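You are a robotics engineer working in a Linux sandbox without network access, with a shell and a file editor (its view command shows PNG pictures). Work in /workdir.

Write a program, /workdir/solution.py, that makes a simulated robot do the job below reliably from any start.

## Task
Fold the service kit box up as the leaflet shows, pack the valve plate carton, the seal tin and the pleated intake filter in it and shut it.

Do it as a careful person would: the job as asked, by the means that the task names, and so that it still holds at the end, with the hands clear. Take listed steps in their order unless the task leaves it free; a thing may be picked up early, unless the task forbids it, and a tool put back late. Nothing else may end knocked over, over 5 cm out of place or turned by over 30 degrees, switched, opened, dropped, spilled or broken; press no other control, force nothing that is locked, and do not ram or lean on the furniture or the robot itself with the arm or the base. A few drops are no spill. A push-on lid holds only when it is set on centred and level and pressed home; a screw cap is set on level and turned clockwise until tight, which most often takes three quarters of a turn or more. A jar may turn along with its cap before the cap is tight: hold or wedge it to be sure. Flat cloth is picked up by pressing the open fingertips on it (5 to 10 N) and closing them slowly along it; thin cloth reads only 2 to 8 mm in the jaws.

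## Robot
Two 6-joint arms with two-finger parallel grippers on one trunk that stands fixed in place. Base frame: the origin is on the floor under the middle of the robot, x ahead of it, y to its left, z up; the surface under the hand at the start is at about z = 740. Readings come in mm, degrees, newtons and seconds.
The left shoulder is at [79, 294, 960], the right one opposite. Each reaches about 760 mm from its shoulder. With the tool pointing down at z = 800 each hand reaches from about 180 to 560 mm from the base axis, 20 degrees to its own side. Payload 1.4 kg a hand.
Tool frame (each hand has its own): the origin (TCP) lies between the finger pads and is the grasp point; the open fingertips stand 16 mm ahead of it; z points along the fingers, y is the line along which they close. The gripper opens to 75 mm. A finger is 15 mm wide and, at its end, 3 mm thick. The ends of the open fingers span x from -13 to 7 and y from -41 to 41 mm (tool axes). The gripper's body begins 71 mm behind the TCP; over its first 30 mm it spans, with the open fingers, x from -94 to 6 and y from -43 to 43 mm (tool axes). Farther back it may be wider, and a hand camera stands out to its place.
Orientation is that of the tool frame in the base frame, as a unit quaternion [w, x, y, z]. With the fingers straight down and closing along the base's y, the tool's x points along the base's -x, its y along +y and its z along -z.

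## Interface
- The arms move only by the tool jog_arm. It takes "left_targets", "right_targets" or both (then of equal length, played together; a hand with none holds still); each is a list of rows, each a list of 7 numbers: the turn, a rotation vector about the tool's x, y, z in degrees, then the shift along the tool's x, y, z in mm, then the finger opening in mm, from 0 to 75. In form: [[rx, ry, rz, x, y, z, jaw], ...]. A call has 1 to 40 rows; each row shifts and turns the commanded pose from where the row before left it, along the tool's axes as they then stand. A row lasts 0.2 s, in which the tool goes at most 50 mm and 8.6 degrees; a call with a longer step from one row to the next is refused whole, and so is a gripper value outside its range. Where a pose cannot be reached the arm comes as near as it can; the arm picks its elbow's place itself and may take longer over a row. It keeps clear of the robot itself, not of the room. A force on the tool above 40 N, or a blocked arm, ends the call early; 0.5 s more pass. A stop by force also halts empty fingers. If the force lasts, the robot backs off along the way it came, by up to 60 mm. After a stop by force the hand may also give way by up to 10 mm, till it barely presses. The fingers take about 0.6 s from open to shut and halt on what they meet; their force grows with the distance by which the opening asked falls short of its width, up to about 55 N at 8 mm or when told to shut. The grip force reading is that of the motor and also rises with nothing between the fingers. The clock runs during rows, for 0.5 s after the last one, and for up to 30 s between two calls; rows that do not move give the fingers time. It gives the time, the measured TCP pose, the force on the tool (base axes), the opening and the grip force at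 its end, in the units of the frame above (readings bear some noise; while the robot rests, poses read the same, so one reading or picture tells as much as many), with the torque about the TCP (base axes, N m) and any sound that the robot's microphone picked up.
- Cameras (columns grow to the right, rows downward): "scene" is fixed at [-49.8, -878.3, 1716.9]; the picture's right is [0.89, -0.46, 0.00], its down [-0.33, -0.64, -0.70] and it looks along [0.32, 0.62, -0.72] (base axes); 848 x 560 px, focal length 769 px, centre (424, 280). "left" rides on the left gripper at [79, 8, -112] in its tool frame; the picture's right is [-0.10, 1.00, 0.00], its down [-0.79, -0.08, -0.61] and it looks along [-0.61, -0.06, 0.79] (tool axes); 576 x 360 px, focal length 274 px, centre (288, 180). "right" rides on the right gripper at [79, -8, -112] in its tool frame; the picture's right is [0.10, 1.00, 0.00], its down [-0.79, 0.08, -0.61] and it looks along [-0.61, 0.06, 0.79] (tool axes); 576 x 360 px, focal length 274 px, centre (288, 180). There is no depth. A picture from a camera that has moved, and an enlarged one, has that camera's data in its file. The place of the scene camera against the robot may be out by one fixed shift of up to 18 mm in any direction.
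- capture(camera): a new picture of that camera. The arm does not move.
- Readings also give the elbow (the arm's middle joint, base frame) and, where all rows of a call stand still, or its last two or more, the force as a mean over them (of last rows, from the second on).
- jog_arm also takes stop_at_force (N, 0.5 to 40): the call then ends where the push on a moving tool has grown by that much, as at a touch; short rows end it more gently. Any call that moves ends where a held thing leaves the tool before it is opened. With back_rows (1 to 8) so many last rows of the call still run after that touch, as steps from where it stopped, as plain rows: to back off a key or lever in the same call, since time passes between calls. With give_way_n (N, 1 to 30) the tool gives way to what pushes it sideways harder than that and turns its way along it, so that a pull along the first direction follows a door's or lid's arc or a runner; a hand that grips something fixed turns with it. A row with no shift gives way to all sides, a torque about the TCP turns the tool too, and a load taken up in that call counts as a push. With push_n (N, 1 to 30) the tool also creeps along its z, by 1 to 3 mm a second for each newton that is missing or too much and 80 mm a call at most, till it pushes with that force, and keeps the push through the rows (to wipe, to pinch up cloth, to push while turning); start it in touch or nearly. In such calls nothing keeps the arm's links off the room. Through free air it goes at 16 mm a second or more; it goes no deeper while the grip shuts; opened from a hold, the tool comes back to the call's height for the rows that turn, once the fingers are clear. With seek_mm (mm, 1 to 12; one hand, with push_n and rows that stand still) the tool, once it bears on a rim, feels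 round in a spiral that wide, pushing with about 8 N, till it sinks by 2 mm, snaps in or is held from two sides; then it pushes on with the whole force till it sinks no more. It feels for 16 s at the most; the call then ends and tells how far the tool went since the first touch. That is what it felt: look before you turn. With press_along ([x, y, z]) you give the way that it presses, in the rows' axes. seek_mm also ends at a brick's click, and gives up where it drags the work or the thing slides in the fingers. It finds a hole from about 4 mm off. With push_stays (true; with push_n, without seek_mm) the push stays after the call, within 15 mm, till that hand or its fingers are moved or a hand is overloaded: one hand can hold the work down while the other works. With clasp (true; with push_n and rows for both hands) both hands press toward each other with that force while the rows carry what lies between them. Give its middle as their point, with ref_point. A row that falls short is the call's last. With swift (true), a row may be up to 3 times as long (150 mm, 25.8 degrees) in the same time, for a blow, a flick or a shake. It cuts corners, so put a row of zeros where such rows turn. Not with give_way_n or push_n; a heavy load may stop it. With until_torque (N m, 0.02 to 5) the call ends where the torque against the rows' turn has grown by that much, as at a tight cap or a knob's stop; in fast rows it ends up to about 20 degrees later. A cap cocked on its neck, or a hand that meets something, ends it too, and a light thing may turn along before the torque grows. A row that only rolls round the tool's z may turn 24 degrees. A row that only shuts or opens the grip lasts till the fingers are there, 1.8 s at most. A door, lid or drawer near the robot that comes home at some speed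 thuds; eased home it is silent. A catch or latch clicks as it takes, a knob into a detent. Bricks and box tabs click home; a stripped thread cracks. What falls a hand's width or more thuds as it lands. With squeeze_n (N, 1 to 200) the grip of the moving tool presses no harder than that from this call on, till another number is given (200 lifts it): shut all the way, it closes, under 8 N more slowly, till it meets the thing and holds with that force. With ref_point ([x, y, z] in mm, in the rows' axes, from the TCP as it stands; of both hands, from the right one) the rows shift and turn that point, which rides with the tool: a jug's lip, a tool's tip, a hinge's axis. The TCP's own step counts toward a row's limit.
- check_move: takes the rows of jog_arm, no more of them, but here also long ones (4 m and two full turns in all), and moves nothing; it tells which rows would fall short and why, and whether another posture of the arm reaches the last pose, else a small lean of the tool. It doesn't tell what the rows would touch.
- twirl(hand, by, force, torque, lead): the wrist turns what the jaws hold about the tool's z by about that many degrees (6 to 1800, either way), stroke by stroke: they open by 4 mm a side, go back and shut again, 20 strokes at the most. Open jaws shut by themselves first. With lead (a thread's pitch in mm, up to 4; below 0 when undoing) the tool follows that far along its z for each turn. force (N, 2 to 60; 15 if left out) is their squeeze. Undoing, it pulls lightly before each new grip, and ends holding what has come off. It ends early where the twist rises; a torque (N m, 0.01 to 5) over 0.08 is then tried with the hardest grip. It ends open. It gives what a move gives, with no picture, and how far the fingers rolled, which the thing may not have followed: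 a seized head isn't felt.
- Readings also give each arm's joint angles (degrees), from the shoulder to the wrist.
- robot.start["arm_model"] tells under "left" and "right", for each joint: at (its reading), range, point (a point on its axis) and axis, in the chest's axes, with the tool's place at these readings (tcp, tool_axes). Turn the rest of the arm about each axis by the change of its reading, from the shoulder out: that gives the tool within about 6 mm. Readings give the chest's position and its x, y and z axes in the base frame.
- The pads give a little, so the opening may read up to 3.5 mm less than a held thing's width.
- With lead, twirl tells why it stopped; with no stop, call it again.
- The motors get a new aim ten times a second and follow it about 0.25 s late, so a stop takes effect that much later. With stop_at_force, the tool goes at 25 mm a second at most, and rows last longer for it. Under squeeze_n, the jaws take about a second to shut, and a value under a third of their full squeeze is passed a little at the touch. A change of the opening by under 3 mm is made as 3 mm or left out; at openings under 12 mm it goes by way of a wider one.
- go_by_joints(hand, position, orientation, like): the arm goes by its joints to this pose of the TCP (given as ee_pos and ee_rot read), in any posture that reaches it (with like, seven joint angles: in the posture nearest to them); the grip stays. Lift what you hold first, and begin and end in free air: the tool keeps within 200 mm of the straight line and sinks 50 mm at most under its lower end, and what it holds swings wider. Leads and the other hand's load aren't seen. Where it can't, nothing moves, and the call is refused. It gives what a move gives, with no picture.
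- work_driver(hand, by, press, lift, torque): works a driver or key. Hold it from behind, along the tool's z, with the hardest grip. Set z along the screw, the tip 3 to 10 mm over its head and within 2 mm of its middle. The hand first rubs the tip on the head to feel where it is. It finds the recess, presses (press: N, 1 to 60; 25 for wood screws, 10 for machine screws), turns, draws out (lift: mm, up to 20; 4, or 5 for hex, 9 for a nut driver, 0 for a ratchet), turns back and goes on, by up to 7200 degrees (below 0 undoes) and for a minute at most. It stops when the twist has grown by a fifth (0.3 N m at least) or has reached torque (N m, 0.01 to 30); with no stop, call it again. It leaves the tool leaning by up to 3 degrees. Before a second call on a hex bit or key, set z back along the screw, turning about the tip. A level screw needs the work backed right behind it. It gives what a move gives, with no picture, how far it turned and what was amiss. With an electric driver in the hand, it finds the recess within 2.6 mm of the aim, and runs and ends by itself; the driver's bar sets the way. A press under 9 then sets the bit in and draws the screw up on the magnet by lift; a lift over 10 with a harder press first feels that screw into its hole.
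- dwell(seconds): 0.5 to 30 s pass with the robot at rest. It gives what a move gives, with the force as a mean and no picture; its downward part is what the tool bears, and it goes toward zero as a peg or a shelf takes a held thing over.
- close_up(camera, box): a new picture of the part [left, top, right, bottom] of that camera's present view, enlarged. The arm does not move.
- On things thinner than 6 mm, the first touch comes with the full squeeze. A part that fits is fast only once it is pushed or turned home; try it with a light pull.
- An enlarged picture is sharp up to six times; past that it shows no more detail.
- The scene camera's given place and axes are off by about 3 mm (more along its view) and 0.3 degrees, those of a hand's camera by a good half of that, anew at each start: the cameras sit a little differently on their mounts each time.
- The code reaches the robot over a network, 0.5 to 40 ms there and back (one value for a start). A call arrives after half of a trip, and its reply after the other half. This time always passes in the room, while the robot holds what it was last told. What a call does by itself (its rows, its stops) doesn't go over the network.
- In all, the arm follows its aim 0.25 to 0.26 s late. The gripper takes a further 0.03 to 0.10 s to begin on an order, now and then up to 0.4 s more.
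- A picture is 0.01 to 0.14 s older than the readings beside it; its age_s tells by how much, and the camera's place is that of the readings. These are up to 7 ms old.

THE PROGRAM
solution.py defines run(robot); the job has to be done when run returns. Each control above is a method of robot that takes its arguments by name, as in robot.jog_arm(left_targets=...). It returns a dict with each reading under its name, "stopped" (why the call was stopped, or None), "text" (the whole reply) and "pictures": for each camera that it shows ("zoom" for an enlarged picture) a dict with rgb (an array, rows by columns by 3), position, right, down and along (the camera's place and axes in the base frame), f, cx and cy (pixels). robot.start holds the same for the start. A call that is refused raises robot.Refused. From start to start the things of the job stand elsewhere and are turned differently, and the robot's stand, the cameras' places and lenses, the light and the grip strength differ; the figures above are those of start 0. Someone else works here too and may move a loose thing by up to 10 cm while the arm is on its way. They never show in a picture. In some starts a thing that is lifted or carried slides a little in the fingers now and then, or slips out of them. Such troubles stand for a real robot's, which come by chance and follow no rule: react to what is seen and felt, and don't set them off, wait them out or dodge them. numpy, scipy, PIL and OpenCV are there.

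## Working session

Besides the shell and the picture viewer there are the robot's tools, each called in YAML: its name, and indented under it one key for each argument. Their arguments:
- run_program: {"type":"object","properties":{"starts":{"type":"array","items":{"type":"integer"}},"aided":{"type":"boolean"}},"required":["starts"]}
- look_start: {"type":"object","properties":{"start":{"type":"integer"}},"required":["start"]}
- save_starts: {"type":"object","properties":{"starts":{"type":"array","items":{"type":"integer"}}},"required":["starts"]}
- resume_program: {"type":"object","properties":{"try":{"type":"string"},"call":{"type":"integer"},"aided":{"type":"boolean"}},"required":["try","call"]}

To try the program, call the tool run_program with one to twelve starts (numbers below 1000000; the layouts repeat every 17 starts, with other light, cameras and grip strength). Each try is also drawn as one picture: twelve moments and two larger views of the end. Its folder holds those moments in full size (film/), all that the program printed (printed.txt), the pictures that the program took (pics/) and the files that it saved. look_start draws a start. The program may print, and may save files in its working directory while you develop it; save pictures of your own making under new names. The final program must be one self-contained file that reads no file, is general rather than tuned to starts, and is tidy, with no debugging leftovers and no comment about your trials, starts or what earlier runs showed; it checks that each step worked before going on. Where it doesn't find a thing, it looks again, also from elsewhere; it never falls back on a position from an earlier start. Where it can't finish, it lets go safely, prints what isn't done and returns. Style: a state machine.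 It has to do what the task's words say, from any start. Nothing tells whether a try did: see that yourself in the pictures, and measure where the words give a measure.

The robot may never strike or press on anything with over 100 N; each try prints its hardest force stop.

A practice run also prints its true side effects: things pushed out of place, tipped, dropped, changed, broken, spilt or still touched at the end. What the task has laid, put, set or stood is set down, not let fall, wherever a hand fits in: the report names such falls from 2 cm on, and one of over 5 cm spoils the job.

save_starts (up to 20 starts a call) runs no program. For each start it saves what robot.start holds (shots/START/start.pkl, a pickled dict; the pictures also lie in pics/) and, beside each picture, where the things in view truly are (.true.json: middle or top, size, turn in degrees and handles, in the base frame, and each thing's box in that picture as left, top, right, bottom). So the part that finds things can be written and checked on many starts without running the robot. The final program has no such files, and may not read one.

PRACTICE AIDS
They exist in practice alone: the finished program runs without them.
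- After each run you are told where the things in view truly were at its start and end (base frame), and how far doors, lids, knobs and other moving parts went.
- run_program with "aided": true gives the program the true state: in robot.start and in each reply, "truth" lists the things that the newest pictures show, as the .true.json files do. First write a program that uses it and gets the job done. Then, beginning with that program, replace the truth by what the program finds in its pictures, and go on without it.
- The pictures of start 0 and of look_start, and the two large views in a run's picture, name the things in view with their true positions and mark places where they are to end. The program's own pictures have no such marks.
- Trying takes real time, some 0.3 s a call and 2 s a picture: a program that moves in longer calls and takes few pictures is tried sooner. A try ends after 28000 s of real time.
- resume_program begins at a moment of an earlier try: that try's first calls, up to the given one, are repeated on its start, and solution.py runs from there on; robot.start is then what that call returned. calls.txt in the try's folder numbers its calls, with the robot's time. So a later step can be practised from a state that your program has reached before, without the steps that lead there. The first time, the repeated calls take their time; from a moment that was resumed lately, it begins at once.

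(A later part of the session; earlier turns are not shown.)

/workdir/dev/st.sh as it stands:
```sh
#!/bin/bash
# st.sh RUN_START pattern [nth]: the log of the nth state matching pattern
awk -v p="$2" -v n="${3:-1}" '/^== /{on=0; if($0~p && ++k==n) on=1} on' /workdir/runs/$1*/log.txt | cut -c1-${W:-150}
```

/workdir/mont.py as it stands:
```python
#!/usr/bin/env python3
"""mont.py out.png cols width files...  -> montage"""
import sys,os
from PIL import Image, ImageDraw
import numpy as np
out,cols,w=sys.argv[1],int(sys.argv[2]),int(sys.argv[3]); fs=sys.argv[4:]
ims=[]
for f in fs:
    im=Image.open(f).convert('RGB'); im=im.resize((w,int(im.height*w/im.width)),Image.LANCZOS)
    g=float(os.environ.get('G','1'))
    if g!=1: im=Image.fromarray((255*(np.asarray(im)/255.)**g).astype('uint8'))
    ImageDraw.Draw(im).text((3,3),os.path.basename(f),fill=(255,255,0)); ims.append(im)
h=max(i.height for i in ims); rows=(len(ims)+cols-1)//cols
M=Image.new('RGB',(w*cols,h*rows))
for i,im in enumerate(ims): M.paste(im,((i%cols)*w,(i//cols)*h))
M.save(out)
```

run_program:
  starts: [22,30,32,33,17,26,27,28]
  aided: true

```text
start 22: the program ran to its end; ended at 943 s after 568 calls; force stops 4, the hardest at 40 N; side effects: none; picture: runs/101_start22/film.png
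truly, at the start (base frame, mm): service kit box middle [403.0, 43.0, 741.0], turned 177.0 degrees; service kit box inside top [403.0, 41.0, 743.0], turned 177.0 degrees; seal tin middle [386.0, 296.0, 750.0], turned 155.0 degrees; pleated intake filter middle [474.0, 399.0, 751.0], turned 150.0 degrees; service kit box right back ear middle [288.0, -46.0, 741.0], turned to 0.0 degrees (shut 90.0, open 0.0); service kit box right lid wing middle [293.0, -140.0, 741.0], turned to 0.0 degrees (shut 90.0, open 0.0); service kit box right side middle [293.0, 49.0, 741.0], turned to 0.0 degrees (shut 90.0, open 0.0); service kit box back wall middle [398.0, -53.0, 741.0], turned to -0.0 degrees (shut 90.0, open 0.0); service kit box lid middle [393.0, -143.0, 741.0], turned to -0.0 degrees (shut 90.0, open 0.0); service kit box inner wall middle [411.0, 193.0, 741.0], turned to 0.0 degrees (shut 90.0, open 0.0); service kit box wall top middle [410.0, 166.0, 741.0], turned to -0.0 degrees (shut 90.0, open 0.0); service kit box right front ear middle [298.0, 147.0, 741.0], turned to -0.0 degrees (shut 90.0, open 0.0); service kit box front wall middle [408.0, 139.0, 741.0], turned to -0.0 degrees (shut 90.0, open 0.0); service kit box lid flap middle [388.0, -229.0, 741.0], turned to 0.0 degrees (shut 90.0, open 0.0); service kit box left back ear middle [508.0, -58.0, 741.0], turned to 0.0 degrees (shut 90.0, open 0.0); service kit box left lid wing middle [493.0, -151.0, 741.0], turned to 0.0 degrees (shut 90.0, open 0.0)
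truly, at the end (base frame, mm): service kit box middle [387.0, -19.0, 741.0], turned -180.0 degrees; service kit box right back ear middle [328.0, -87.0, 766.0], turned to 89.4 degrees (shut 90.0, open 0.0); service kit box back wall middle [388.0, -91.0, 766.0], turned to 87.3 degrees (shut 90.0, open 0.0); service kit box lid middle [387.0, -26.0, 791.0], turned to 91.5 degrees (shut 90.0, open 0.0); service kit box right lid wing middle [308.0, -23.0, 773.0], turned to 99.3 degrees (shut 90.0, open 0.0); service kit box right side middle [301.0, -19.0, 766.0], turned to 89.6 degrees (shut 90.0, open 0.0); service kit box wall top middle [387.0, 50.0, 789.0], turned to 93.1 degrees (shut 90.0, open 0.0); service kit box front wall middle [387.0, 53.0, 766.0], turned to 89.4 degrees (shut 90.0, open 0.0); service kit box inner wall middle [387.0, 46.0, 765.0], turned to 86.1 degrees (shut 90.0, open 0.0); service kit box lid flap middle [387.0, 42.0, 773.0], turned to 87.9 degrees (shut 90.0, open 0.0); service kit box left side middle [474.0, -18.0, 766.0], turned to 89.6 degrees (shut 90.0, open 0.0)
truly, parts that move: service kit box right back ear turns from 90 (shut) to 0 (open) degrees: 0 at the start, -7.2 to 154.9 on the way, 89.4 at the end; service kit box right lid wing turns from 90 (shut) to 0 (open) degrees: 0 at the start, 0 to 172 on the way, 99.3 at the end; service kit box right side turns from 90 (shut) to 0 (open) degrees: 0 at the start, 0 to 138 on the way, 89.6 at the end; service kit box back wall turns from 90 (shut) to 0 (open) degrees: -0 at the start, -1.3 to 90.5 on the way, 87.3 at the end; service kit box lid turns from 90 (shut) to 0 (open) degrees: -0 at the start, -0.4 to 91.5 on the way, 91.5 at the end; service kit box inner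 wall turns from 90 (shut) to 0 (open) degrees: 0 at the start, 0 to 108.6 on the way, 86.1 at the end; service kit box wall top turns from 90 (shut) to 0 (open) degrees: -0 at the start, -0 to 112.9 on the way, 93.1 at the end; service kit box right front ear turns from 90 (shut) to 0 (open) degrees: -0 at the start, -7.2 to 137.5 on the way, 89.6 at the end
pry wing+ right failed: stopped in row 9 (right hand): the force on the tool passed its limit at 40 N (the readings are from after the stop); the commanded pose is now the measured one
end: calls 568 clock 942.7 states 29

start 30: the program ran to its end; ended at 956 s after 556 calls; force stops 2, the hardest at 40 N; side effects: none; picture: runs/101_start30/film.png
truly, at the start (base frame, mm): service kit box middle [315.0, -67.0, 741.0], turned -6.0 degrees; valve plate carton middle [510.0, -363.0, 749.0], turned -6.0 degrees; service kit box inside top [315.0, -66.0, 743.0], turned -6.0 degrees; seal tin middle [539.0, 183.0, 750.0], turned -40.0 degrees; pleated intake filter middle [357.0, 286.0, 751.0], turned 142.0 degrees; service kit box right front ear middle [414.0, -176.0, 741.0], turned to -0.0 degrees (shut 90.0, open 0.0); service kit box inner wall middle [299.0, -217.0, 741.0], turned to 0.0 degrees (shut 90.0, open 0.0); service kit box wall top middle [302.0, -190.0, 741.0], turned to -0.0 degrees (shut 90.0, open 0.0); service kit box front wall middle [305.0, -163.0, 741.0], turned to -0.0 degrees (shut 90.0, open 0.0); service kit box right side middle [425.0, -79.0, 741.0], turned to 0.0 degrees (shut 90.0, open 0.0); service kit box left lid wing middle [236.0, 132.0, 741.0], turned to 0.0 degrees (shut 90.0, open 0.0); service kit box left back ear middle [216.0, 39.0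, 741.0], turned to 0.0 degrees (shut 90.0, open 0.0); service kit box lid middle [336.0, 118.0, 741.0], turned to 0.0 degrees (shut 90.0, open 0.0); service kit box left front ear middle [195.0, -152.0, 741.0], turned to -0.0 degrees (shut 90.0, open 0.0); service kit box back wall middle [326.0, 28.0, 741.0], turned to -0.0 degrees (shut 90.0, open 0.0); service kit box lid flap middle [345.0, 203.0, 741.0], turned to 0.0 degrees (shut 90.0, open 0.0)
truly, at the end (base frame, mm): service kit box middle [392.0, 23.0, 741.0], turned 4.0 degrees; valve plate carton middle [360.0, 18.0, 752.0], turned 95.0 degrees; service kit box inside top [392.0, 25.0, 743.0], turned 4.0 degrees; pleated intake filter middle [428.0, -3.0, 754.0], turned 60.0 degrees; service kit box back wall middle [387.0, 94.0, 766.0], turned to 89.9 degrees (shut 90.0, open 0.0); service kit box lid middle [391.0, 28.0, 789.0], turned to 90.3 degrees (shut 90.0, open 0.0); service kit box wall top middle [396.0, -45.0, 790.0], turned to 85.8 degrees (shut 90.0, open 0.0); service kit box left lid wing middle [312.0, 20.0, 771.0], turned to 97.2 degrees (shut 90.0, open 0.0); service kit box left side middle [305.0, 17.0, 766.0], turned to 89.1 degrees (shut 90.0, open 0.0); service kit box front wall middle [396.0, -49.0, 766.0], turned to 89.4 degrees (shut 90.0, open 0.0); service kit box inner wall middle [396.0, -42.0, 766.0], turned to 93.4 degrees (shut 90.0, open 0.0); service kit box lid flap middle [396.0, -38.0, 769.0], turned to 89.9 degrees (shut 90.0, open 0.0); service kit box right lid wing middle [471.0, 30.0, 771.0], turned to 97.7 degrees (shut 90.0, open 0.0); service kit box right side middle [478.0, 28.0, 766.0], turned to 89.1 degrees (shut 90.0, open 0.0)
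truly, parts that move: service kit box right front ear turns from 90 (shut) to 0 (open) degrees: -0 at the start, -1.7 to 137.3 on the way, 89.6 at the end; service kit box inner wall turns from 90 (shut) to 0 (open) degrees: 0 at the start, 0 to 107 on the way, 93.4 at the end; service kit box wall top turns from 90 (shut) to 0 (open) degrees: -0 at the start, -0 to 110.5 on the way, 85.8 at the end; service kit box front wall turns from 90 (shut) to 0 (open) degrees: -0 at the start, -0 to 90.6 on the way, 89.4 at the end; service kit box right side turns from 90 (shut) to 0 (open) degrees: 0 at the start, 0 to 135.2 on the way, 89.1 at the end; service kit box left lid wing turns from 90 (shut) to 0 (open) degrees: 0 at the start, 0 to 169.1 on the way, 97.2 at the end; service kit box left back ear turns from 90 (shut) to 0 (open) degrees: 0 at the start, -9.8 to 155.7 on the way, 89.8 at the end; service kit box lid turns from 90 (shut) to 0 (open) degrees: 0 at the start, -0.5 to 90.3 on the way, 90.3 at the end
end: calls 556 clock 955.6 states 28

start 32: the program ran to its end; ended at 899 s after 526 calls; force stops 0; side effects: none; picture: runs/101_start32/film.png
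truly, at the start (base frame, mm): service kit box middle [455.0, 34.0, 741.0], turned 154.0 degrees; valve plate carton middle [340.0, -411.0, 749.0], turned -173.0 degrees; service kit box inside top [455.0, 33.0, 743.0], turned 154.0 degrees; seal tin middle [301.0, 337.0, 750.0], turned -147.0 degrees; pleated intake filter middle [536.0, 376.0, 751.0], turned -46.0 degrees; service kit box right lid wing middle [283.0, -93.0, 741.0], turned to 0.0 degrees (shut 90.0, open 0.0); service kit box right back ear middle [314.0, -4.0, 741.0], turned to 0.0 degrees (shut 90.0, open 0.0); service kit box right front ear middle [398.0, 170.0, 741.0], turned to -0.0 degrees (shut 90.0, open 0.0); service kit box lid middle [375.0, -134.0, 741.0], turned to 0.0 degrees (shut 90.0, open 0.0); service kit box back wall middle [414.0, -52.0, 741.0], turned to -0.0 degrees (shut 90.0, open 0.0); service kit box right side middle [355.0, 82.0, 741.0], turned to 0.0 degrees (shut 90.0, open 0.0); service kit box lid flap middle [337.0, -211.0, 741.0], turned to 0.0 degrees (shut 90.0, open 0.0); service kit box front wall middle [497.0, 120.0, 741.0], turned to -0.0 degrees (shut 90.0, open 0.0); service kit box wall top middle [509.0, 145.0, 741.0], turned to -0.0 degrees (shut 90.0, open 0.0); service kit box inner wall middle [520.0, 169.0, 741.0], turned to 0.0 degrees (shut 90.0, open 0.0); service kit box left lid wing middle [464.0, -180.0, 741.0], turned to 0.0 degrees (shut 90.0, open 0.0)
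truly, at the end (base frame, mm): service kit box middle [396.0, -2.0, 741.0], turned 179.0 degrees; service kit box back wall middle [395.0, -74.0, 766.0], turned to 87.3 degrees (shut 90.0, open 0.0); service kit box wall top middle [398.0, 67.0, 790.0], turned to 89.7 degrees (shut 90.0, open 0.0); service kit box lid middle [396.0, -9.0, 790.0], turned to 91.9 degrees (shut 90.0, open 0.0); service kit box front wall middle [398.0, 70.0, 766.0], turned to 89.4 degrees (shut 90.0, open 0.0); service kit box right lid wing middle [318.0, -4.0, 773.0], turned to 100.3 degrees (shut 90.0, open 0.0); service kit box inner wall middle [398.0, 63.0, 766.0], turned to 89.5 degrees (shut 90.0, open 0.0); service kit box lid flap middle [398.0, 58.0, 772.0], turned to 87.6 degrees (shut 90.0, open 0.0); service kit box right side middle [310.0, 0.0, 766.0], turned to 89.2 degrees (shut 90.0, open 0.0); service kit box left side middle [483.0, -4.0, 766.0], turned to 89.2 degrees (shut 90.0, open 0.0)
truly, parts that move: service kit box right lid wing turns from 90 (shut) to 0 (open) degrees: 0 at the start, 0 to 172 on the way, 100.3 at the end; service kit box right back ear turns from 90 (shut) to 0 (open) degrees: 0 at the start, -10.9 to 155.2 on the way, 89.4 at the end; service kit box right front ear turns from 90 (shut) to 0 (open) degrees: -0 at the start, -10.9 to 137.2 on the way, 90.1 at the end; service kit box lid turns from 90 (shut) to 0 (open) degrees: 0 at the start, -0.3 to 91.9 on the way, 91.9 at the end; service kit box back wall turns from 90 (shut) to 0 (open) degrees: -0 at the start, -1 to 90.5 on the way, 87.3 at the end; service kit box right side turns from 90 (shut) to 0 (open) degrees: 0 at the start, 0 to 139.8 on the way, 89.2 at the end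; service kit box lid flap turns from 90 (shut) to 0 (open) degrees: 0 at the start, 0 to 99.5 on the way, 87.6 at the end; service kit box front wall turns from 90 (shut) to 0 (open) degrees: -0 at the start, -0 to 91.1 on the way, 89.4 at the end
end: calls 526 clock 899.2 states 27

start 33: the program ran to its end; ended at 917 s after 534 calls; force stops 0; side effects: none; picture: runs/101_start33/film.png
truly, at the start (base frame, mm): service kit box middle [459.0, -34.0, 741.0], turned -178.0 degrees; valve plate carton middle [540.0, -422.0, 749.0], turned 66.0 degrees; service kit box inside top [459.0, -36.0, 743.0], turned -178.0 degrees; seal tin middle [525.0, 221.0, 750.0], turned 13.0 degrees; pleated intake filter middle [608.0, 147.0, 751.0], turned 64.0 degrees; service kit box right back ear middle [353.0, -134.0, 741.0], turned to 0.0 degrees (shut 90.0, open 0.0); service kit box right front ear middle [344.0, 58.0, 741.0], turned to -0.0 degrees (shut 90.0, open 0.0); service kit box right lid wing middle [367.0, -227.0, 741.0], turned to 0.0 degrees (shut 90.0, open 0.0); service kit box back wall middle [463.0, -130.0, 741.0], turned to -0.0 degrees (shut 90.0, open 0.0); service kit box right side middle [348.0, -39.0, 741.0], turned to 0.0 degrees (shut 90.0, open 0.0); service kit box lid middle [467.0, -220.0, 741.0], turned to -0.0 degrees (shut 90.0, open 0.0); service kit box inner wall middle [452.0, 116.0, 741.0], turned to 0.0 degrees (shut 90.0, open 0.0); service kit box wall top middle [454.0, 89.0, 741.0], turned to -0.0 degrees (shut 90.0, open 0.0); service kit box front wall middle [455.0, 62.0, 741.0], turned to -0.0 degrees (shut 90.0, open 0.0); service kit box lid flap middle [471.0, -306.0, 741.0], turned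 to 0.0 degrees (shut 90.0, open 0.0); service kit box left back ear middle [573.0, -124.0, 741.0], turned to 0.0 degrees (shut 90.0, open 0.0)
truly, at the end (base frame, mm): service kit box middle [396.0, -28.0, 741.0], turned 179.0 degrees; service kit box right back ear middle [335.0, -95.0, 766.0], turned to 89.5 degrees (shut 90.0, open 0.0); service kit box back wall middle [395.0, -101.0, 766.0], turned to 87.4 degrees (shut 90.0, open 0.0); service kit box wall top middle [397.0, 41.0, 790.0], turned to 82.6 degrees (shut 90.0, open 0.0); service kit box right lid wing middle [317.0, -31.0, 772.0], turned to 100.6 degrees (shut 90.0, open 0.0); service kit box lid middle [396.0, -35.0, 790.0], turned to 92.5 degrees (shut 90.0, open 0.0); service kit box front wall middle [397.0, 44.0, 766.0], turned to 89.4 degrees (shut 90.0, open 0.0); service kit box right side middle [309.0, -27.0, 766.0], turned to 89.2 degrees (shut 90.0, open 0.0); service kit box inner wall middle [397.0, 37.0, 767.0], turned to 96.4 degrees (shut 90.0, open 0.0); service kit box lid flap middle [397.0, 32.0, 770.0], turned to 87.1 degrees (shut 90.0, open 0.0); service kit box left side middle [483.0, -29.0, 766.0], turned to 89.2 degrees (shut 90.0, open 0.0)
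truly, parts that move: service kit box right back ear turns from 90 (shut) to 0 (open) degrees: 0 at the start, -7 to 155.2 on the way, 89.5 at the end; service kit box right front ear turns from 90 (shut) to 0 (open) degrees: -0 at the start, -7 to 137.7 on the way, 89.6 at the end; service kit box right lid wing turns from 90 (shut) to 0 (open) degrees: 0 at the start, 0 to 172 on the way, 100.6 at the end; service kit box back wall turns from 90 (shut) to 0 (open) degrees: -0 at the start, -3 to 90.5 on the way, 87.4 at the end; service kit box right side turns from 90 (shut) to 0 (open) degrees: 0 at the start, 0 to 137.9 on the way, 89.2 at the end; service kit box lid turns from 90 (shut) to 0 (open) degrees: -0 at the start, -0.4 to 92.5 on the way, 92.5 at the end; service kit box inner wall turns from 90 (shut) to 0 (open) degrees: 0 at the start, 0 to 109.3 on the way, 96.4 at the end; service kit box wall top turns from 90 (shut) to 0 (open) degrees: -0 at the start, -0 to 111.4 on the way, 82.6 at the end
end: calls 534 clock 916.9 states 28

start 17: the program ran to its end; ended at 920 s after 540 calls; force stops 0; side effects: none; picture: runs/101_start17/film.png
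truly, at the start (base frame, mm): service kit box middle [354.0, 42.0, 741.0], turned 173.0 degrees; valve plate carton middle [425.0, -407.0, 749.0], turned 166.0 degrees; service kit box inside top [354.0, 40.0, 743.0], turned 173.0 degrees; seal tin middle [265.0, 310.0, 750.0], turned -135.0 degrees; pleated intake filter middle [465.0, 258.0, 751.0], turned -92.0 degrees; service kit box inner wall middle [373.0, 191.0, 741.0], turned to 0.0 degrees (shut 90.0, open 0.0); service kit box wall top middle [369.0, 164.0, 741.0], turned to -0.0 degrees (shut 90.0, open 0.0); service kit box lid middle [330.0, -143.0, 741.0], turned to -0.0 degrees (shut 90.0, open 0.0); service kit box front wall middle [366.0, 137.0, 741.0], turned to -0.0 degrees (shut 90.0, open 0.0); service kit box back wall middle [342.0, -53.0, 741.0], turned to -0.0 degrees (shut 90.0, open 0.0); service kit box right lid wing middle [231.0, -133.0, 741.0], turned to 0.0 degrees (shut 90.0, open 0.0); service kit box right front ear middle [256.0, 153.0, 741.0], turned to -0.0 degrees (shut 90.0, open 0.0); service kit box right back ear middle [232.0, -39.0, 741.0], turned to 0.0 degrees (shut 90.0, open 0.0); service kit box lid flap middle [319.0, -228.0, 741.0], turned to 0.0 degrees (shut 90.0, open 0.0); service kit box left lid wing middle [429.0, -158.0, 741.0], turned to 0.0 degrees (shut 90.0, open 0.0); service kit box left front ear middle [476.0, 125.0, 741.0], turned to -0.0 degrees (shut 90.0, open 0.0)
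truly, at the end (base frame, mm): service kit box inside top [388.0, -25.0, 743.0], turned 174.0 degrees; service kit box back wall middle [381.0, -95.0, 766.0], turned to 88.5 degrees (shut 90.0, open 0.0); service kit box wall top middle [395.0, 45.0, 790.0], turned to 90.1 degrees (shut 90.0, open 0.0); service kit box lid middle [387.0, -29.0, 786.0], turned to 94.3 degrees (shut 90.0, open 0.0); service kit box right lid wing middle [309.0, -19.0, 768.0], turned to 99.2 degrees (shut 90.0, open 0.0); service kit box front wall middle [395.0, 48.0, 766.0], turned to 89.4 degrees (shut 90.0, open 0.0); service kit box right side middle [302.0, -14.0, 766.0], turned to 89.6 degrees (shut 90.0, open 0.0); service kit box inner wall middle [395.0, 41.0, 766.0], turned to 89.1 degrees (shut 90.0, open 0.0); service kit box lid flap middle [394.0, 37.0, 763.0], turned to 85.5 degrees (shut 90.0, open 0.0); service kit box left side middle [474.0, -32.0, 766.0], turned to 89.6 degrees (shut 90.0, open 0.0); box leaflet middle [657.0, -113.0, 873.0], turned -82.0 degrees
truly, parts that move: service kit box inner wall turns from 90 (shut) to 0 (open) degrees: 0 at the start, 0 to 109.9 on the way, 89.1 at the end; service kit box wall top turns from 90 (shut) to 0 (open) degrees: -0 at the start, -0 to 111.5 on the way, 90.1 at the end; service kit box lid turns from 90 (shut) to 0 (open) degrees: -0 at the start, -0.7 to 94.4 on the way, 94.3 at the end; service kit box front wall turns from 90 (shut) to 0 (open) degrees: -0 at the start, -0 to 92.2 on the way, 89.4 at the end; service kit box back wall turns from 90 (shut) to 0 (open) degrees: -0 at the start, -0.9 to 90.6 on the way, 88.5 at the end; service kit box right lid wing turns from 90 (shut) to 0 (open) degrees: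 0 at the start, 0 to 172 on the way, 99.2 at the end; service kit box right front ear turns from 90 (shut) to 0 (open) degrees: -0 at the start, -7.7 to 137.5 on the way, 89.6 at the end; service kit box right back ear turns from 90 (shut) to 0 (open) degrees: 0 at the start, -7.6 to 155.1 on the way, 89.5 at the end
end: calls 540 clock 919.8 states 27

start 26: the program ran to its end; ended at 974 s after 582 calls; force stops 1, the hardest at 40 N; side effects: none; picture: runs/101_start26/film.png
truly, at the start (base frame, mm): service kit box middle [318.0, -4.0, 741.0], turned 164.0 degrees; valve plate carton middle [433.0, -431.0, 749.0], turned -84.0 degrees; service kit box inside top [317.0, -6.0, 743.0], turned 164.0 degrees; seal tin middle [223.0, 225.0, 750.0], turned 145.0 degrees; pleated intake filter middle [423.0, 209.0, 751.0], turned -81.0 degrees; service kit box front wall middle [344.0, 88.0, 741.0], turned to -0.0 degrees (shut 90.0, open 0.0); service kit box wall top middle [352.0, 114.0, 741.0], turned to -0.0 degrees (shut 90.0, open 0.0); service kit box inner wall middle [359.0, 140.0, 741.0], turned to 0.0 degrees (shut 90.0, open 0.0); service kit box right front ear middle [239.0, 120.0, 741.0], turned to -0.0 degrees (shut 90.0, open 0.0); service kit box lid middle [267.0, -183.0, 741.0], turned to 0.0 degrees (shut 90.0, open 0.0); service kit box back wall middle [292.0, -96.0, 741.0], turned to -0.0 degrees (shut 90.0, open 0.0); service kit box right side middle [212.0, 26.0, 741.0], turned to 0.0 degrees (shut 90.0, open 0.0); service kit box left lid wing middle [362.0, -214.0, 741.0], turned to 0.0 degrees (shut 90.0, open 0.0); service kit box left back ear middle [398.0, -126.0, 741.0], turned to 0.0 degrees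 (shut 90.0, open 0.0); service kit box left front ear middle [451.0, 59.0, 741.0], turned to -0.0 degrees (shut 90.0, open 0.0); service kit box lid flap middle [243.0, -266.0, 741.0], turned to 0.0 degrees (shut 90.0, open 0.0)
truly, at the end (base frame, mm): service kit box back wall middle [381.0, -97.0, 766.0], turned to 89.9 degrees (shut 90.0, open 0.0); service kit box wall top middle [390.0, 43.0, 790.0], turned to 88.5 degrees (shut 90.0, open 0.0); service kit box lid middle [385.0, -30.0, 786.0], turned to 93.0 degrees (shut 90.0, open 0.0); service kit box right lid wing middle [306.0, -23.0, 768.0], turned to 98.1 degrees (shut 90.0, open 0.0); service kit box front wall middle [390.0, 46.0, 766.0], turned to 89.4 degrees (shut 90.0, open 0.0); service kit box right side middle [299.0, -20.0, 766.0], turned to 89.5 degrees (shut 90.0, open 0.0); service kit box inner wall middle [390.0, 39.0, 766.0], turned to 90.7 degrees (shut 90.0, open 0.0); service kit box lid flap middle [390.0, 36.0, 763.0], turned to 87.1 degrees (shut 90.0, open 0.0); service kit box left side middle [472.0, -31.0, 766.0], turned to 89.5 degrees (shut 90.0, open 0.0)
truly, parts that move: service kit box front wall turns from 90 (shut) to 0 (open) degrees: -0 at the start, -0 to 90.8 on the way, 89.4 at the end; service kit box wall top turns from 90 (shut) to 0 (open) degrees: -0 at the start, -0 to 113.6 on the way, 88.5 at the end; service kit box inner wall turns from 90 (shut) to 0 (open) degrees: 0 at the start, 0 to 108.3 on the way, 90.7 at the end; service kit box right front ear turns from 90 (shut) to 0 (open) degrees: -0 at the start, -8.4 to 137.3 on the way, 90.7 at the end; service kit box lid turns from 90 (shut) to 0 (open) degrees: 0 at the start, -0.5 to 93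 on the way, 93 at the end; service kit box back wall turns from 90 (shut) to 0 (open) degrees: -0 at the start, -1.8 to 90.6 on the way, 89.9 at the end; service kit box right side turns from 90 (shut) to 0 (open) degrees: 0 at the start, 0 to 138.6 on the way, 89.5 at the end; service kit box left lid wing turns from 90 (shut) to 0 (open) degrees: 0 at the start, 0 to 172 on the way, 100.5 at the end
end: calls 582 clock 974.2 states 30

start 27: the program ran to its end; ended at 1019 s after 591 calls; force stops 0; side effects: none; picture: runs/101_start27/film.png
truly, at the start (base frame, mm): service kit box middle [280.0, -128.0, 741.0], turned -179.0 degrees; valve plate carton middle [223.0, -487.0, 749.0], turned 178.0 degrees; service kit box inside top [281.0, -129.0, 743.0], turned -179.0 degrees; seal tin middle [355.0, 180.0, 750.0], turned 101.0 degrees; pleated intake filter middle [445.0, 178.0, 751.0], turned -106.0 degrees; service kit box back wall middle [282.0, -223.0, 741.0], turned to -0.0 degrees (shut 90.0, open 0.0); service kit box lid middle [283.0, -314.0, 741.0], turned to -0.0 degrees (shut 90.0, open 0.0); service kit box left back ear middle [392.0, -221.0, 741.0], turned to 0.0 degrees (shut 90.0, open 0.0); service kit box left lid wing middle [383.0, -315.0, 741.0], turned to 0.0 degrees (shut 90.0, open 0.0); service kit box inner wall middle [279.0, 23.0, 741.0], turned to 0.0 degrees (shut 90.0, open 0.0); service kit box wall top middle [279.0, -4.0, 741.0], turned to -0.0 degrees (shut 90.0, open 0.0); service kit box front wall middle [279.0, -32.0, 741.0], turned to -0.0 degrees (shut 90.0, open 0.0); service kit box right back ear middle [171.0, -224.0, 741.0], turned to 0.0 degrees (shut 90.0, open 0.0); service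 kit box right lid wing middle [183.0, -318.0, 741.0], turned to 0.0 degrees (shut 90.0, open 0.0); service kit box lid flap middle [284.0, -400.0, 741.0], turned to 0.0 degrees (shut 90.0, open 0.0); service kit box left side middle [391.0, -126.0, 741.0], turned to 0.0 degrees (shut 90.0, open 0.0)
truly, at the end (base frame, mm): service kit box back wall middle [390.0, -108.0, 766.0], turned to 87.6 degrees (shut 90.0, open 0.0); service kit box lid middle [396.0, -42.0, 786.0], turned to 95.2 degrees (shut 90.0, open 0.0); service kit box right lid wing middle [317.0, -34.0, 768.0], turned to 98.6 degrees (shut 90.0, open 0.0); service kit box right side middle [310.0, -28.0, 766.0], turned to 89.7 degrees (shut 90.0, open 0.0); service kit box wall top middle [402.0, 33.0, 790.0], turned to 83.2 degrees (shut 90.0, open 0.0); service kit box front wall middle [402.0, 36.0, 766.0], turned to 89.4 degrees (shut 90.0, open 0.0); service kit box inner wall middle [401.0, 29.0, 767.0], turned to 95.9 degrees (shut 90.0, open 0.0); service kit box lid flap middle [401.0, 25.0, 763.0], turned to 84.4 degrees (shut 90.0, open 0.0); service kit box left side middle [483.0, -42.0, 766.0], turned to 89.7 degrees (shut 90.0, open 0.0)
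truly, parts that move: service kit box back wall turns from 90 (shut) to 0 (open) degrees: -0 at the start, -1 to 90.5 on the way, 87.6 at the end; service kit box lid turns from 90 (shut) to 0 (open) degrees: -0 at the start, -0.5 to 95.3 on the way, 95.2 at the end; service kit box left back ear turns from 90 (shut) to 0 (open) degrees: 0 at the start, -3.4 to 155.2 on the way, 89.6 at the end; service kit box left lid wing turns from 90 (shut) to 0 (open) degrees: 0 at the start, 0 to 172 on the way, 99.2 at the end; service kit box inner wall turns from 90 (shut) to 0 (open) degrees: 0 at the start, 0 to 109.8 on the way, 95.9 at the end; service kit box wall top turns from 90 (shut) to 0 (open) degrees: -0 at the start, -0 to 114 on the way, 83.2 at the end; service kit box front wall turns from 90 (shut) to 0 (open) degrees: -0 at the start, -0 to 90.5 on the way, 89.4 at the end; service kit box right back ear turns from 90 (shut) to 0 (open) degrees: 0 at the start, -9 to 154.9 on the way, 89.6 at the end
pack carton failed: the carton is not where it was
end: calls 591 clock 1018.8 states 31

start 28: the program ran to its end; ended at 242 s after 94 calls; force stops 0; side effects: none; picture: runs/101_start28/film.png
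truly, at the start (base frame, mm): service kit box middle [397.0, -147.0, 741.0], turned -31.0 degrees; valve plate carton middle [313.0, -492.0, 749.0], turned -112.0 degrees; service kit box inside top [398.0, -145.0, 743.0], turned -31.0 degrees; seal tin middle [488.0, 253.0, 750.0], turned -161.0 degrees; pleated intake filter middle [261.0, 148.0, 751.0], turned -36.0 degrees; service kit box inner wall middle [321.0, -276.0, 741.0], turned to 0.0 degrees (shut 90.0, open 0.0); service kit box wall top middle [334.0, -253.0, 741.0], turned to -0.0 degrees (shut 90.0, open 0.0); service kit box front wall middle [348.0, -229.0, 741.0], turned to -0.0 degrees (shut 90.0, open 0.0); service kit box left back ear middle [351.0, -8.0, 741.0], turned to 0.0 degrees (shut 90.0, open 0.0); service kit box left side middle [302.0, -90.0, 741.0], turned to 0.0 degrees (shut 90.0, open 0.0); service kit box left front ear middle [253.0, -174.0, 741.0], turned to -0.0 degrees (shut 90.0, open 0.0); service kit box right front ear middle [442.0, -287.0, 741.0], turned to -0.0 degrees (shut 90.0, open 0.0); service kit box left lid wing middle [408.0, 67.0, 741.0], turned to 0.0 degrees (shut 90.0, open 0.0); service kit box right side middle [492.0, -203.0, 741.0], turned to 0.0 degrees (shut 90.0, open 0.0); service kit box back wall middle [446.0, -64.0, 741.0], turned to -0.0 degrees (shut 90.0, open 0.0); service kit box lid middle [493.0, 13.0, 741.0], turned to 0.0 degrees (shut 90.0, open 0.0)
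truly, at the end (base frame, mm): service kit box middle [397.0, -147.0, 741.0], turned -31.0 degrees; valve plate carton middle [313.0, -492.0, 749.0], turned -112.0 degrees; service kit box inside top [398.0, -145.0, 743.0], turned -31.0 degrees; seal tin middle [498.0, 341.0, 750.0], turned -161.0 degrees; service kit box inner wall middle [321.0, -276.0, 741.0], turned to 0.0 degrees (shut 90.0, open 0.0); service kit box wall top middle [334.0, -253.0, 741.0], turned to -0.0 degrees (shut 90.0, open 0.0); service kit box front wall middle [348.0, -229.0, 741.0], turned to -0.0 degrees (shut 90.0, open 0.0); service kit box right front ear middle [442.0, -287.0, 741.0], turned to -0.0 degrees (shut 90.0, open 0.0); service kit box left front ear middle [253.0, -174.0, 741.0], turned to -0.0 degrees (shut 90.0, open 0.0); service kit box right side middle [492.0, -203.0, 741.0], turned to 0.0 degrees (shut 90.0, open 0.0); service kit box left side middle [302.0, -90.0, 741.0], turned to 0.0 degrees (shut 90.0, open 0.0); service kit box left lid wing middle [408.0, 67.0, 741.0], turned to 0.0 degrees (shut 90.0, open 0.0); service kit box back wall middle [446.0, -64.0, 741.0], turned to -0.0 degrees (shut 90.0, open 0.0); service kit box right back ear middle [541.0, -121.0, 741.0], turned to 0.0 degrees (shut 90.0, open 0.0); service kit box left back ear middle [351.0, -8.0, 741.0], turned to 0.0 degrees (shut 90.0, open 0.0); service kit box lid flap middle [536.0, 87.0, 741.0], turned to 0.0 degrees (shut 90.0, open 0.0)
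truly, parts that move: service kit box inner wall turns from 90 (shut) to 0 (open) degrees: 0 at the start, 0 to 0 on the way, 0 at the end; service kit box wall top turns from 90 (shut) to 0 (open) degrees: -0 at the start, -0 to -0 on the way, -0 at the end; service kit box front wall turns from 90 (shut) to 0 (open) degrees: -0 at the start, -0 to -0 on the way, -0 at the end; service kit box left back ear turns from 90 (shut) to 0 (open) degrees: 0 at the start, 0 to 0 on the way, 0 at the end; service kit box left side turns from 90 (shut) to 0 (open) degrees: 0 at the start, 0 to 0 on the way, 0 at the end; service kit box left front ear turns from 90 (shut) to 0 (open) degrees: -0 at the start, -0 to -0 on the way, -0 at the end; service kit box right front ear turns from 90 (shut) to 0 (open) degrees: -0 at the start, -0 to -0 on the way, -0 at the end; service kit box left lid wing turns from 90 (shut) to 0 (open) degrees: 0 at the start, 0 to 0 on the way, 0 at the end
move_aside filter failed: there is no free place for the filter
move_aside filter failed: there is no free place for the filter
move_aside filter failed: there is no free place for the filter
move_aside filter failed: the filter is not where it was
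move_aside filter failed: the filter is not where it was
move_aside filter failed: the filter is not where it was
end: calls 94 clock 241.7 states 9
```

```bash
cd /workdir; cut -c1-170 runs/101_start28/log.txt | grep -v "survey:\|park:\|withdraw:" | head -70; ls runs/101_start28/pics | grep png | tr '\n' ' '
```

```text
== 0 t=0 survey
  look 6 l 281/0 box6,-4,-2
  look 6 r 236/0 box9,-1,-1
  look 6 l 191/0 box8,-1,-1
  look 6 r 282/0 box7,-2,-1
  look 6 l 171/0 box7,-2,-0
  look 6 r 223/0 box6,-2,-0
== 6 t=4 move_aside tin items [('carton', '315,-492,68'), ('tin', '496,251,0'), ('filter', '267,143,0')]
 8 sight:1309 l[-141,381,81] e[3,0,1] g75 |
  look 9 l 91/0 box6,-2,-0
 10 sight:1309 l[-132,387,48] e[3,0,3] g75 |
  look 11 l 84/0 box5,-2,-0
 12 pick:1337 l[-127,390,35] e[2,0,3] g75 |
 15 pick:1339 l[-127,390,7] e[3,1,3] g75 |
 16 pick:1340 grip l[-127,391,7] e[3,2,3] g52 |
 17 set_down:1353 l[-164,473,24] e[-1,0,-1] g52 | tin=499,341,766,1
 21 set_down:1355 l[-164,473,13] e[-1,0,1] g52 | tin=499,341,756,1
 22 set_down:1356 l[-164,472,7] e[-1,-1,5] f[0,0,-3] g52 | tin=498,341,750,0
 23 set_down:1360 grip l[-165,472,4] e[-2,-1,2] f[0,0,-3] g63 |
 24 set_down:1361 l[-162,474,67] e[1,1,-5] g63 |
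 25 set_down:1362 l[-163,472,84] e[0,-1,-4] g75 |
== 25 t=36 move_aside filter items [('carton', '315,-492,68'), ('tin', '510,340,180'), ('filter', '267,143,0')]
 26 sight:1309 l[-266,199,80] e[-2,2,0] g75 |
  look 27 l 85/0 box4,-3,0
TROUBLE 27 there is no free place for the filter
  look 35 l 208/0 box6,-2,-0
  look 35 r 284/0 box5,-3,-0
  look 35 l 176/0 box5,-3,-0
  look 35 r 218/0 box5,-3,-0
== 35 t=83 move_aside filter items [('carton', '314,-493,68'), ('tin', '505,337,0'), ('filter', '263,149,0')]
 37 sight:1309 l[-271,201,80] e[0,1,0] g75 |
  look 38 l 88/0 box3,-4,0
TROUBLE 38 there is no free place for the filter
  look 46 l 208/0 box5,-2,-0
  look 46 r 284/0 box4,-3,-0
  look 46 l 170/0 box4,-3,-0
  look 46 r 219/0 box4,-3,-0
== 46 t=134 move_aside filter items [('carton', '313,-493,67'), ('tin', '504,337,0'), ('filter', '263,149,0')]
 48 sight:1309 l[-269,202,80] e[2,2,0] g75 |
  look 49 l 85/0 box2,-4,-0
TROUBLE 49 there is no free place for the filter
  look 57 l 208/0 box4,-3,-0
  look 57 r 285/0 box3,-3,-0
  look 57 l 174/0 box3,-3,-0
  look 57 r 217/0 box3,-3,-0
== 57 t=186 move_aside filter items [('carton', '313,-494,68'), ('tin', '504,337,0'), ('filter', '261,149,0')]
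 59 sight:1309 l[-268,197,80] e[0,1,-0] g75 |
  look 60 l 62/0 box2,-4,-0
TROUBLE 60 the filter is not where it was
  look 68 l 203/0 box4,-3,-0
  look 68 r 282/0 box3,-3,-0
  look 68 l 175/0 box3,-3,-0
  look 68 r 221/0 box3,-4,-0
== 68 t=202 move_aside filter items [('carton', '312,-493,69'), ('tin', '503,337,0'), ('filter', '262,148,0')]
 70 sight:1309 l[-267,196,80] e[-1,0,0] g75 |
  look 71 l 62/0 box2,-5,-0
TROUBLE 71 the filter is not where it was
  look 79 l 204/0 box4,-3,-0
  look 79 r 283/0 box3,-4,-0
  look 79 l 172/0 box3,-4,-0
  look 79 r 217/0 box3,-4,-0
== 79 t=217 move_aside filter items [('carton', '312,-494,68'), ('tin', '504,337,0'), ('filter', '261,149,0')]
 81 sight:1309 l[-267,199,80] e[0,2,-0] g75 |
  look 82 l 64/0 box2,-5,-0
TROUBLE 82 the filter is not where it was
  look 90 l 207/0 box4,-4,-0
  look 90 r 286/0 box2,-4,-0
  look 90 l 173/0 box3,-4,-0
  look 90 r 217/0 box2,-5,-0
== 90 t=233 move_aside filter items [('carton', '312,-495,67'), ('tin', '504,336,0'), ('filter', '261,148,0')]
000_left.png 000_right.png 000_scene.png 002_left.png 003_right.png 005_left.png 006_right.png 010_left.png 013_left.png 033_left.png 039_left.png 040_right.png 042_left.png 043_right.png 048_left.png 054_left.png 055_right.png 057_left.png 058_right.png 062_left.png 067_left.png 068_right.png 070_left.png 071_right.png 075_left.png 080_left.png 081_right.png 083_left.png 084_right.png 087_left.png 092_left.png 093_right.png 095_left.png 096_right.png 100_left.png 104_left.png 105_right.png 107_left.png 108_right.png 
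```

```bash
cd /workdir; for s in 22 30 32 33 17 26 27; do echo "## $s: $(grep '^==' runs/101_start$s/log.txt | cut -d' ' -f4,5 | tr '\n' ',' | cut -c1-420)"; grep "TEXT\|TROUBLE" runs/101_start$s/log.txt | grep -v click | cut -c1-150; grep "carton=\|tin=\|filter=" runs/101_start$s/log.txt | tail -1 | cut -c1-120; done
```

```text
## 22: survey,pry side+,fold side+,drag side+,pry side-,fold side-,turn_ear back,turn_ear back,turn_ear front,turn_ear front,rock,curl,hook,roll,drag side-,pry wing+,pry wing+,pry wing-,pry flap,fold wing+,fold wing-,fold wing-,fold flap,tip,pack carton,pack tin,pack filter,shut,None,
  TEXT 279 stopped in row 1 (right hand): the force on the tool passed its limit at 40 N 
  TEXT 280 stopped in row 9 (right hand): the force on the tool passed its limit at 40 N 
  TEXT 281 stopped in row 9 (right hand): the force on the tool passed its limit at 40 N 
  TEXT 282 stopped in row 9 (right hand): the force on the tool passed its limit at 40 N 
TROUBLE 282 stopped in row 9 (right hand): the force on the tool passed its limit at 40 N (the readings are from after the stop); the commanded pose i
 534 set_down:1356 l[-36,-30,12] e[0,1,7] f[0,0,-3] g44 | filter=423,12,754,0
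## 30: survey,move_aside tin,move_aside filter,pry side+,fold side+,drag side+,pry side-,fold side-,turn_ear back,turn_ear back,turn_ear front,turn_ear front,rock,curl,hook,roll,pry wing-,pry wing+,pry flap,fold wing-,fold wing+,fold flap,tip,pack carton,pack tin,pack filter,shut,None,
  TEXT 307 stopped in row 1 (left hand): the force on the tool passed its limit at 40 N 
  TEXT 348 stopped in row 1 (left hand): the force on the tool passed its limit at 40 N 
 523 set_down:1356 l[33,-25,9] e[-3,0,4] f[0,0,-3] g44 | filter=428,-2,754,1
## 32: survey,pry side+,fold side+,drag side+,pry side-,fold side-,turn_ear back,turn_ear back,turn_ear front,turn_ear front,rock,curl,hook,roll,drag side-,pry wing+,pry wing-,pry flap,fold wing+,fold wing-,fold flap,tip,pack carton,pack tin,pack filter,shut,None,
  TEXT 125 left hand out of reach, : row 5 (row 5: the arm would meet the other arm; short by 8.0 mm and 1.0 degrees)
  TEXT 249 stopped in row 2 (left hand): the held thing left the tool
  TEXT 256 stopped in row 1 (left hand): the held thing left the tool
 494 set_down:1356 l[-34,-32,9] e[2,-1,4] f[0,0,-3] g42 | filter=432,27,754,0
## 33: survey,move_aside filter,pry side+,fold side+,drag side+,pry side-,fold side-,turn_ear back,turn_ear back,turn_ear front,turn_ear front,rock,curl,hook,roll,drag side-,pry wing+,pry wing-,pry flap,fold wing+,fold wing-,fold flap,tip,pack carton,pack tin,pack filter,shut,None,
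  TEXT 267 stopped in row 2 (left hand): the held thing left the tool
 500 set_down:1356 l[-32,-33,7] e[4,-2,2] f[0,0,-3] g45 | filter=429,1,754,0
## 17: survey,move_aside filter,pry side-,fold side-,drag side-,pry side+,fold side+,turn_ear back,turn_ear back,turn_ear front,turn_ear front,rock,curl,hook,roll,pry wing+,pry wing-,pry flap,fold wing+,fold wing-,fold flap,tip,pack carton,pack tin,pack filter,shut,None,
 503 set_down:1356 l[-35,-31,11] e[1,0,6] f[0,0,-3] g45 | filter=426,4,754,0
## 26: survey,move_aside filter,pry side-,fold side-,drag side-,pry side+,fold side+,turn_ear back,turn_ear back,turn_ear front,turn_ear front,rock,curl,hook,roll,pry wing+,pry wing-,pry flap,fold wing+,fold wing+,fold wing-,fold wing-,fold flap,tip,pack carton,move_aside tin,pack tin,pack filter,shut,None,
  TEXT 302 stopped in row 1 (right hand): the force on the tool passed its limit at 40 N 
 547 set_down:1356 l[-35,-32,9] e[1,-1,4] f[0,0,-3] g45 | filter=420,0,754,0
## 27: survey,move_aside tin,move_aside filter,pry side-,fold side-,drag side-,pry side+,fold side+,turn_ear back,turn_ear back,turn_ear front,turn_ear front,rock,curl,hook,roll,pry wing+,pry wing-,pry flap,fold wing+,fold wing+,fold wing+,fold wing-,fold flap,tip,pack carton,pack carton,pack tin,pack filter,shut,None,
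TROUBLE 482 the carton is not where it was
 554 set_down:1356 l[-33,-32,5] e[3,-1,0] f[0,0,-3] g42 | filter=433,-11,754,0
```

```bash
cd /workdir; P=runs/101_start28/pics; W=170 dev/st.sh 101_start27 "pack carton" 1 | grep -v "survey:" | head -12; ls runs/101_start27/pics | grep png | tail -32 | tr '\n' ' '; python mont.py /tmp/m.png 3 576 $P/002_left.png $P/005_left.png $P/033_left.png $P/062_left.png $P/075_left.png $P/000_scene.png; python dev/it.py 101_start28 filter 62 62;  python dev/it.py 101_start28 filter 75 75
```

```text
== 480 t=828 pack carton items [('carton', '226,-504,78'), ('tin', '350,240,90'), ('filter', '450,240,180')]
 481 sight:1309 r[121,463,80] e[1,-2,0] g75 |
  look 482 r FAILED 0/0 box-2,-1,-0 inner=91(98)
TROUBLE 482 the carton is not where it was
 483 withdraw:1261 r[122,463,80] e[2,-1,0] g75 |
 484 park:1031 r[74,351,165] e[3,-1,-5] g75 |
  look 490 l 224/0 box-1,-1,-0 top=90(81) inner=90(98)
  look 490 r 347/10 box0,-2,-0 top=90(81) inner=90(98)
  look 490 l 123/0 box0,-1,-0 top=90(81) inner=90(98)
  look 490 r 190/2 box1,-3,-0 top=90(81) inner=90(98)
  look 493 l 56/0 box0,-3,-0 top=90(81) inner=90(98)
  look 493 r 217/0 box0,-3,-0 top=90(81) inner=90(98)
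462_right.png 464_right.png 476_right.png 491_right.png 493_right.png 503_right.png 512_right.png 515_right.png 530_right.png 532_right.png 536_left.png 537_right.png 539_left.png 540_right.png 542_left.png 543_right.png 547_right.png 549_right.png 557_right.png 567_right.png 570_left.png 572_left.png 581_left.png 588_left.png 590_left.png 592_left.png 600_left.png 611_left.png 613_left.png 621_right.png 623_right.png 643_left.png 62 left
   blob 11 [375.  77.] 5812
   blob 2333 [265. 149.] 3839
   cand [262. 145.   0.] [2.613e+03 9.300e-01 1.000e+00 6.700e-01 8.100e-01]
   blob 43 [380.  26.] 4276
   blob 14 [363.  37.] 3996
   blob 13001 [ 41. 238.] 2228
   blob 37 [346.  38.] 3519
   blob 6499 [85. 18.] 938
  -> [(array([262., 145.,   0.]), np.int64(2613))]
75 left
   blob 288 [165. 223.] 5001
   cand [146. 246.   0.] [3.693e+03 5.800e-01 0.000e+00 5.700e-01 1.500e-01]
   blob 1814 [139. 261.] 5017
   cand [145. 241.   0.] [3.416e+03 5.900e-01 0.000e+00 6.200e-01 1.500e-01]
   blob 14 [130. 258.] 3874
   blob 424 [334.   3.] 4009
   cand [364.  31.   0.] [ 2.609e+03  9.800e-01  0.000e+00 -8.600e-01  5.000e-02]
   blob 13 [135. 299.] 3899
   blob 2772 [261. 145.] 3269
   cand [261. 145.   0.] [3.269e+03 1.000e+00 0.000e+00 7.700e-01 8.400e-01]
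   blob 20 [460.  55.] 2986
   blob 42 [314. 373.] 3481
   blob 23 [349. 419.] 2755
  -> []
```

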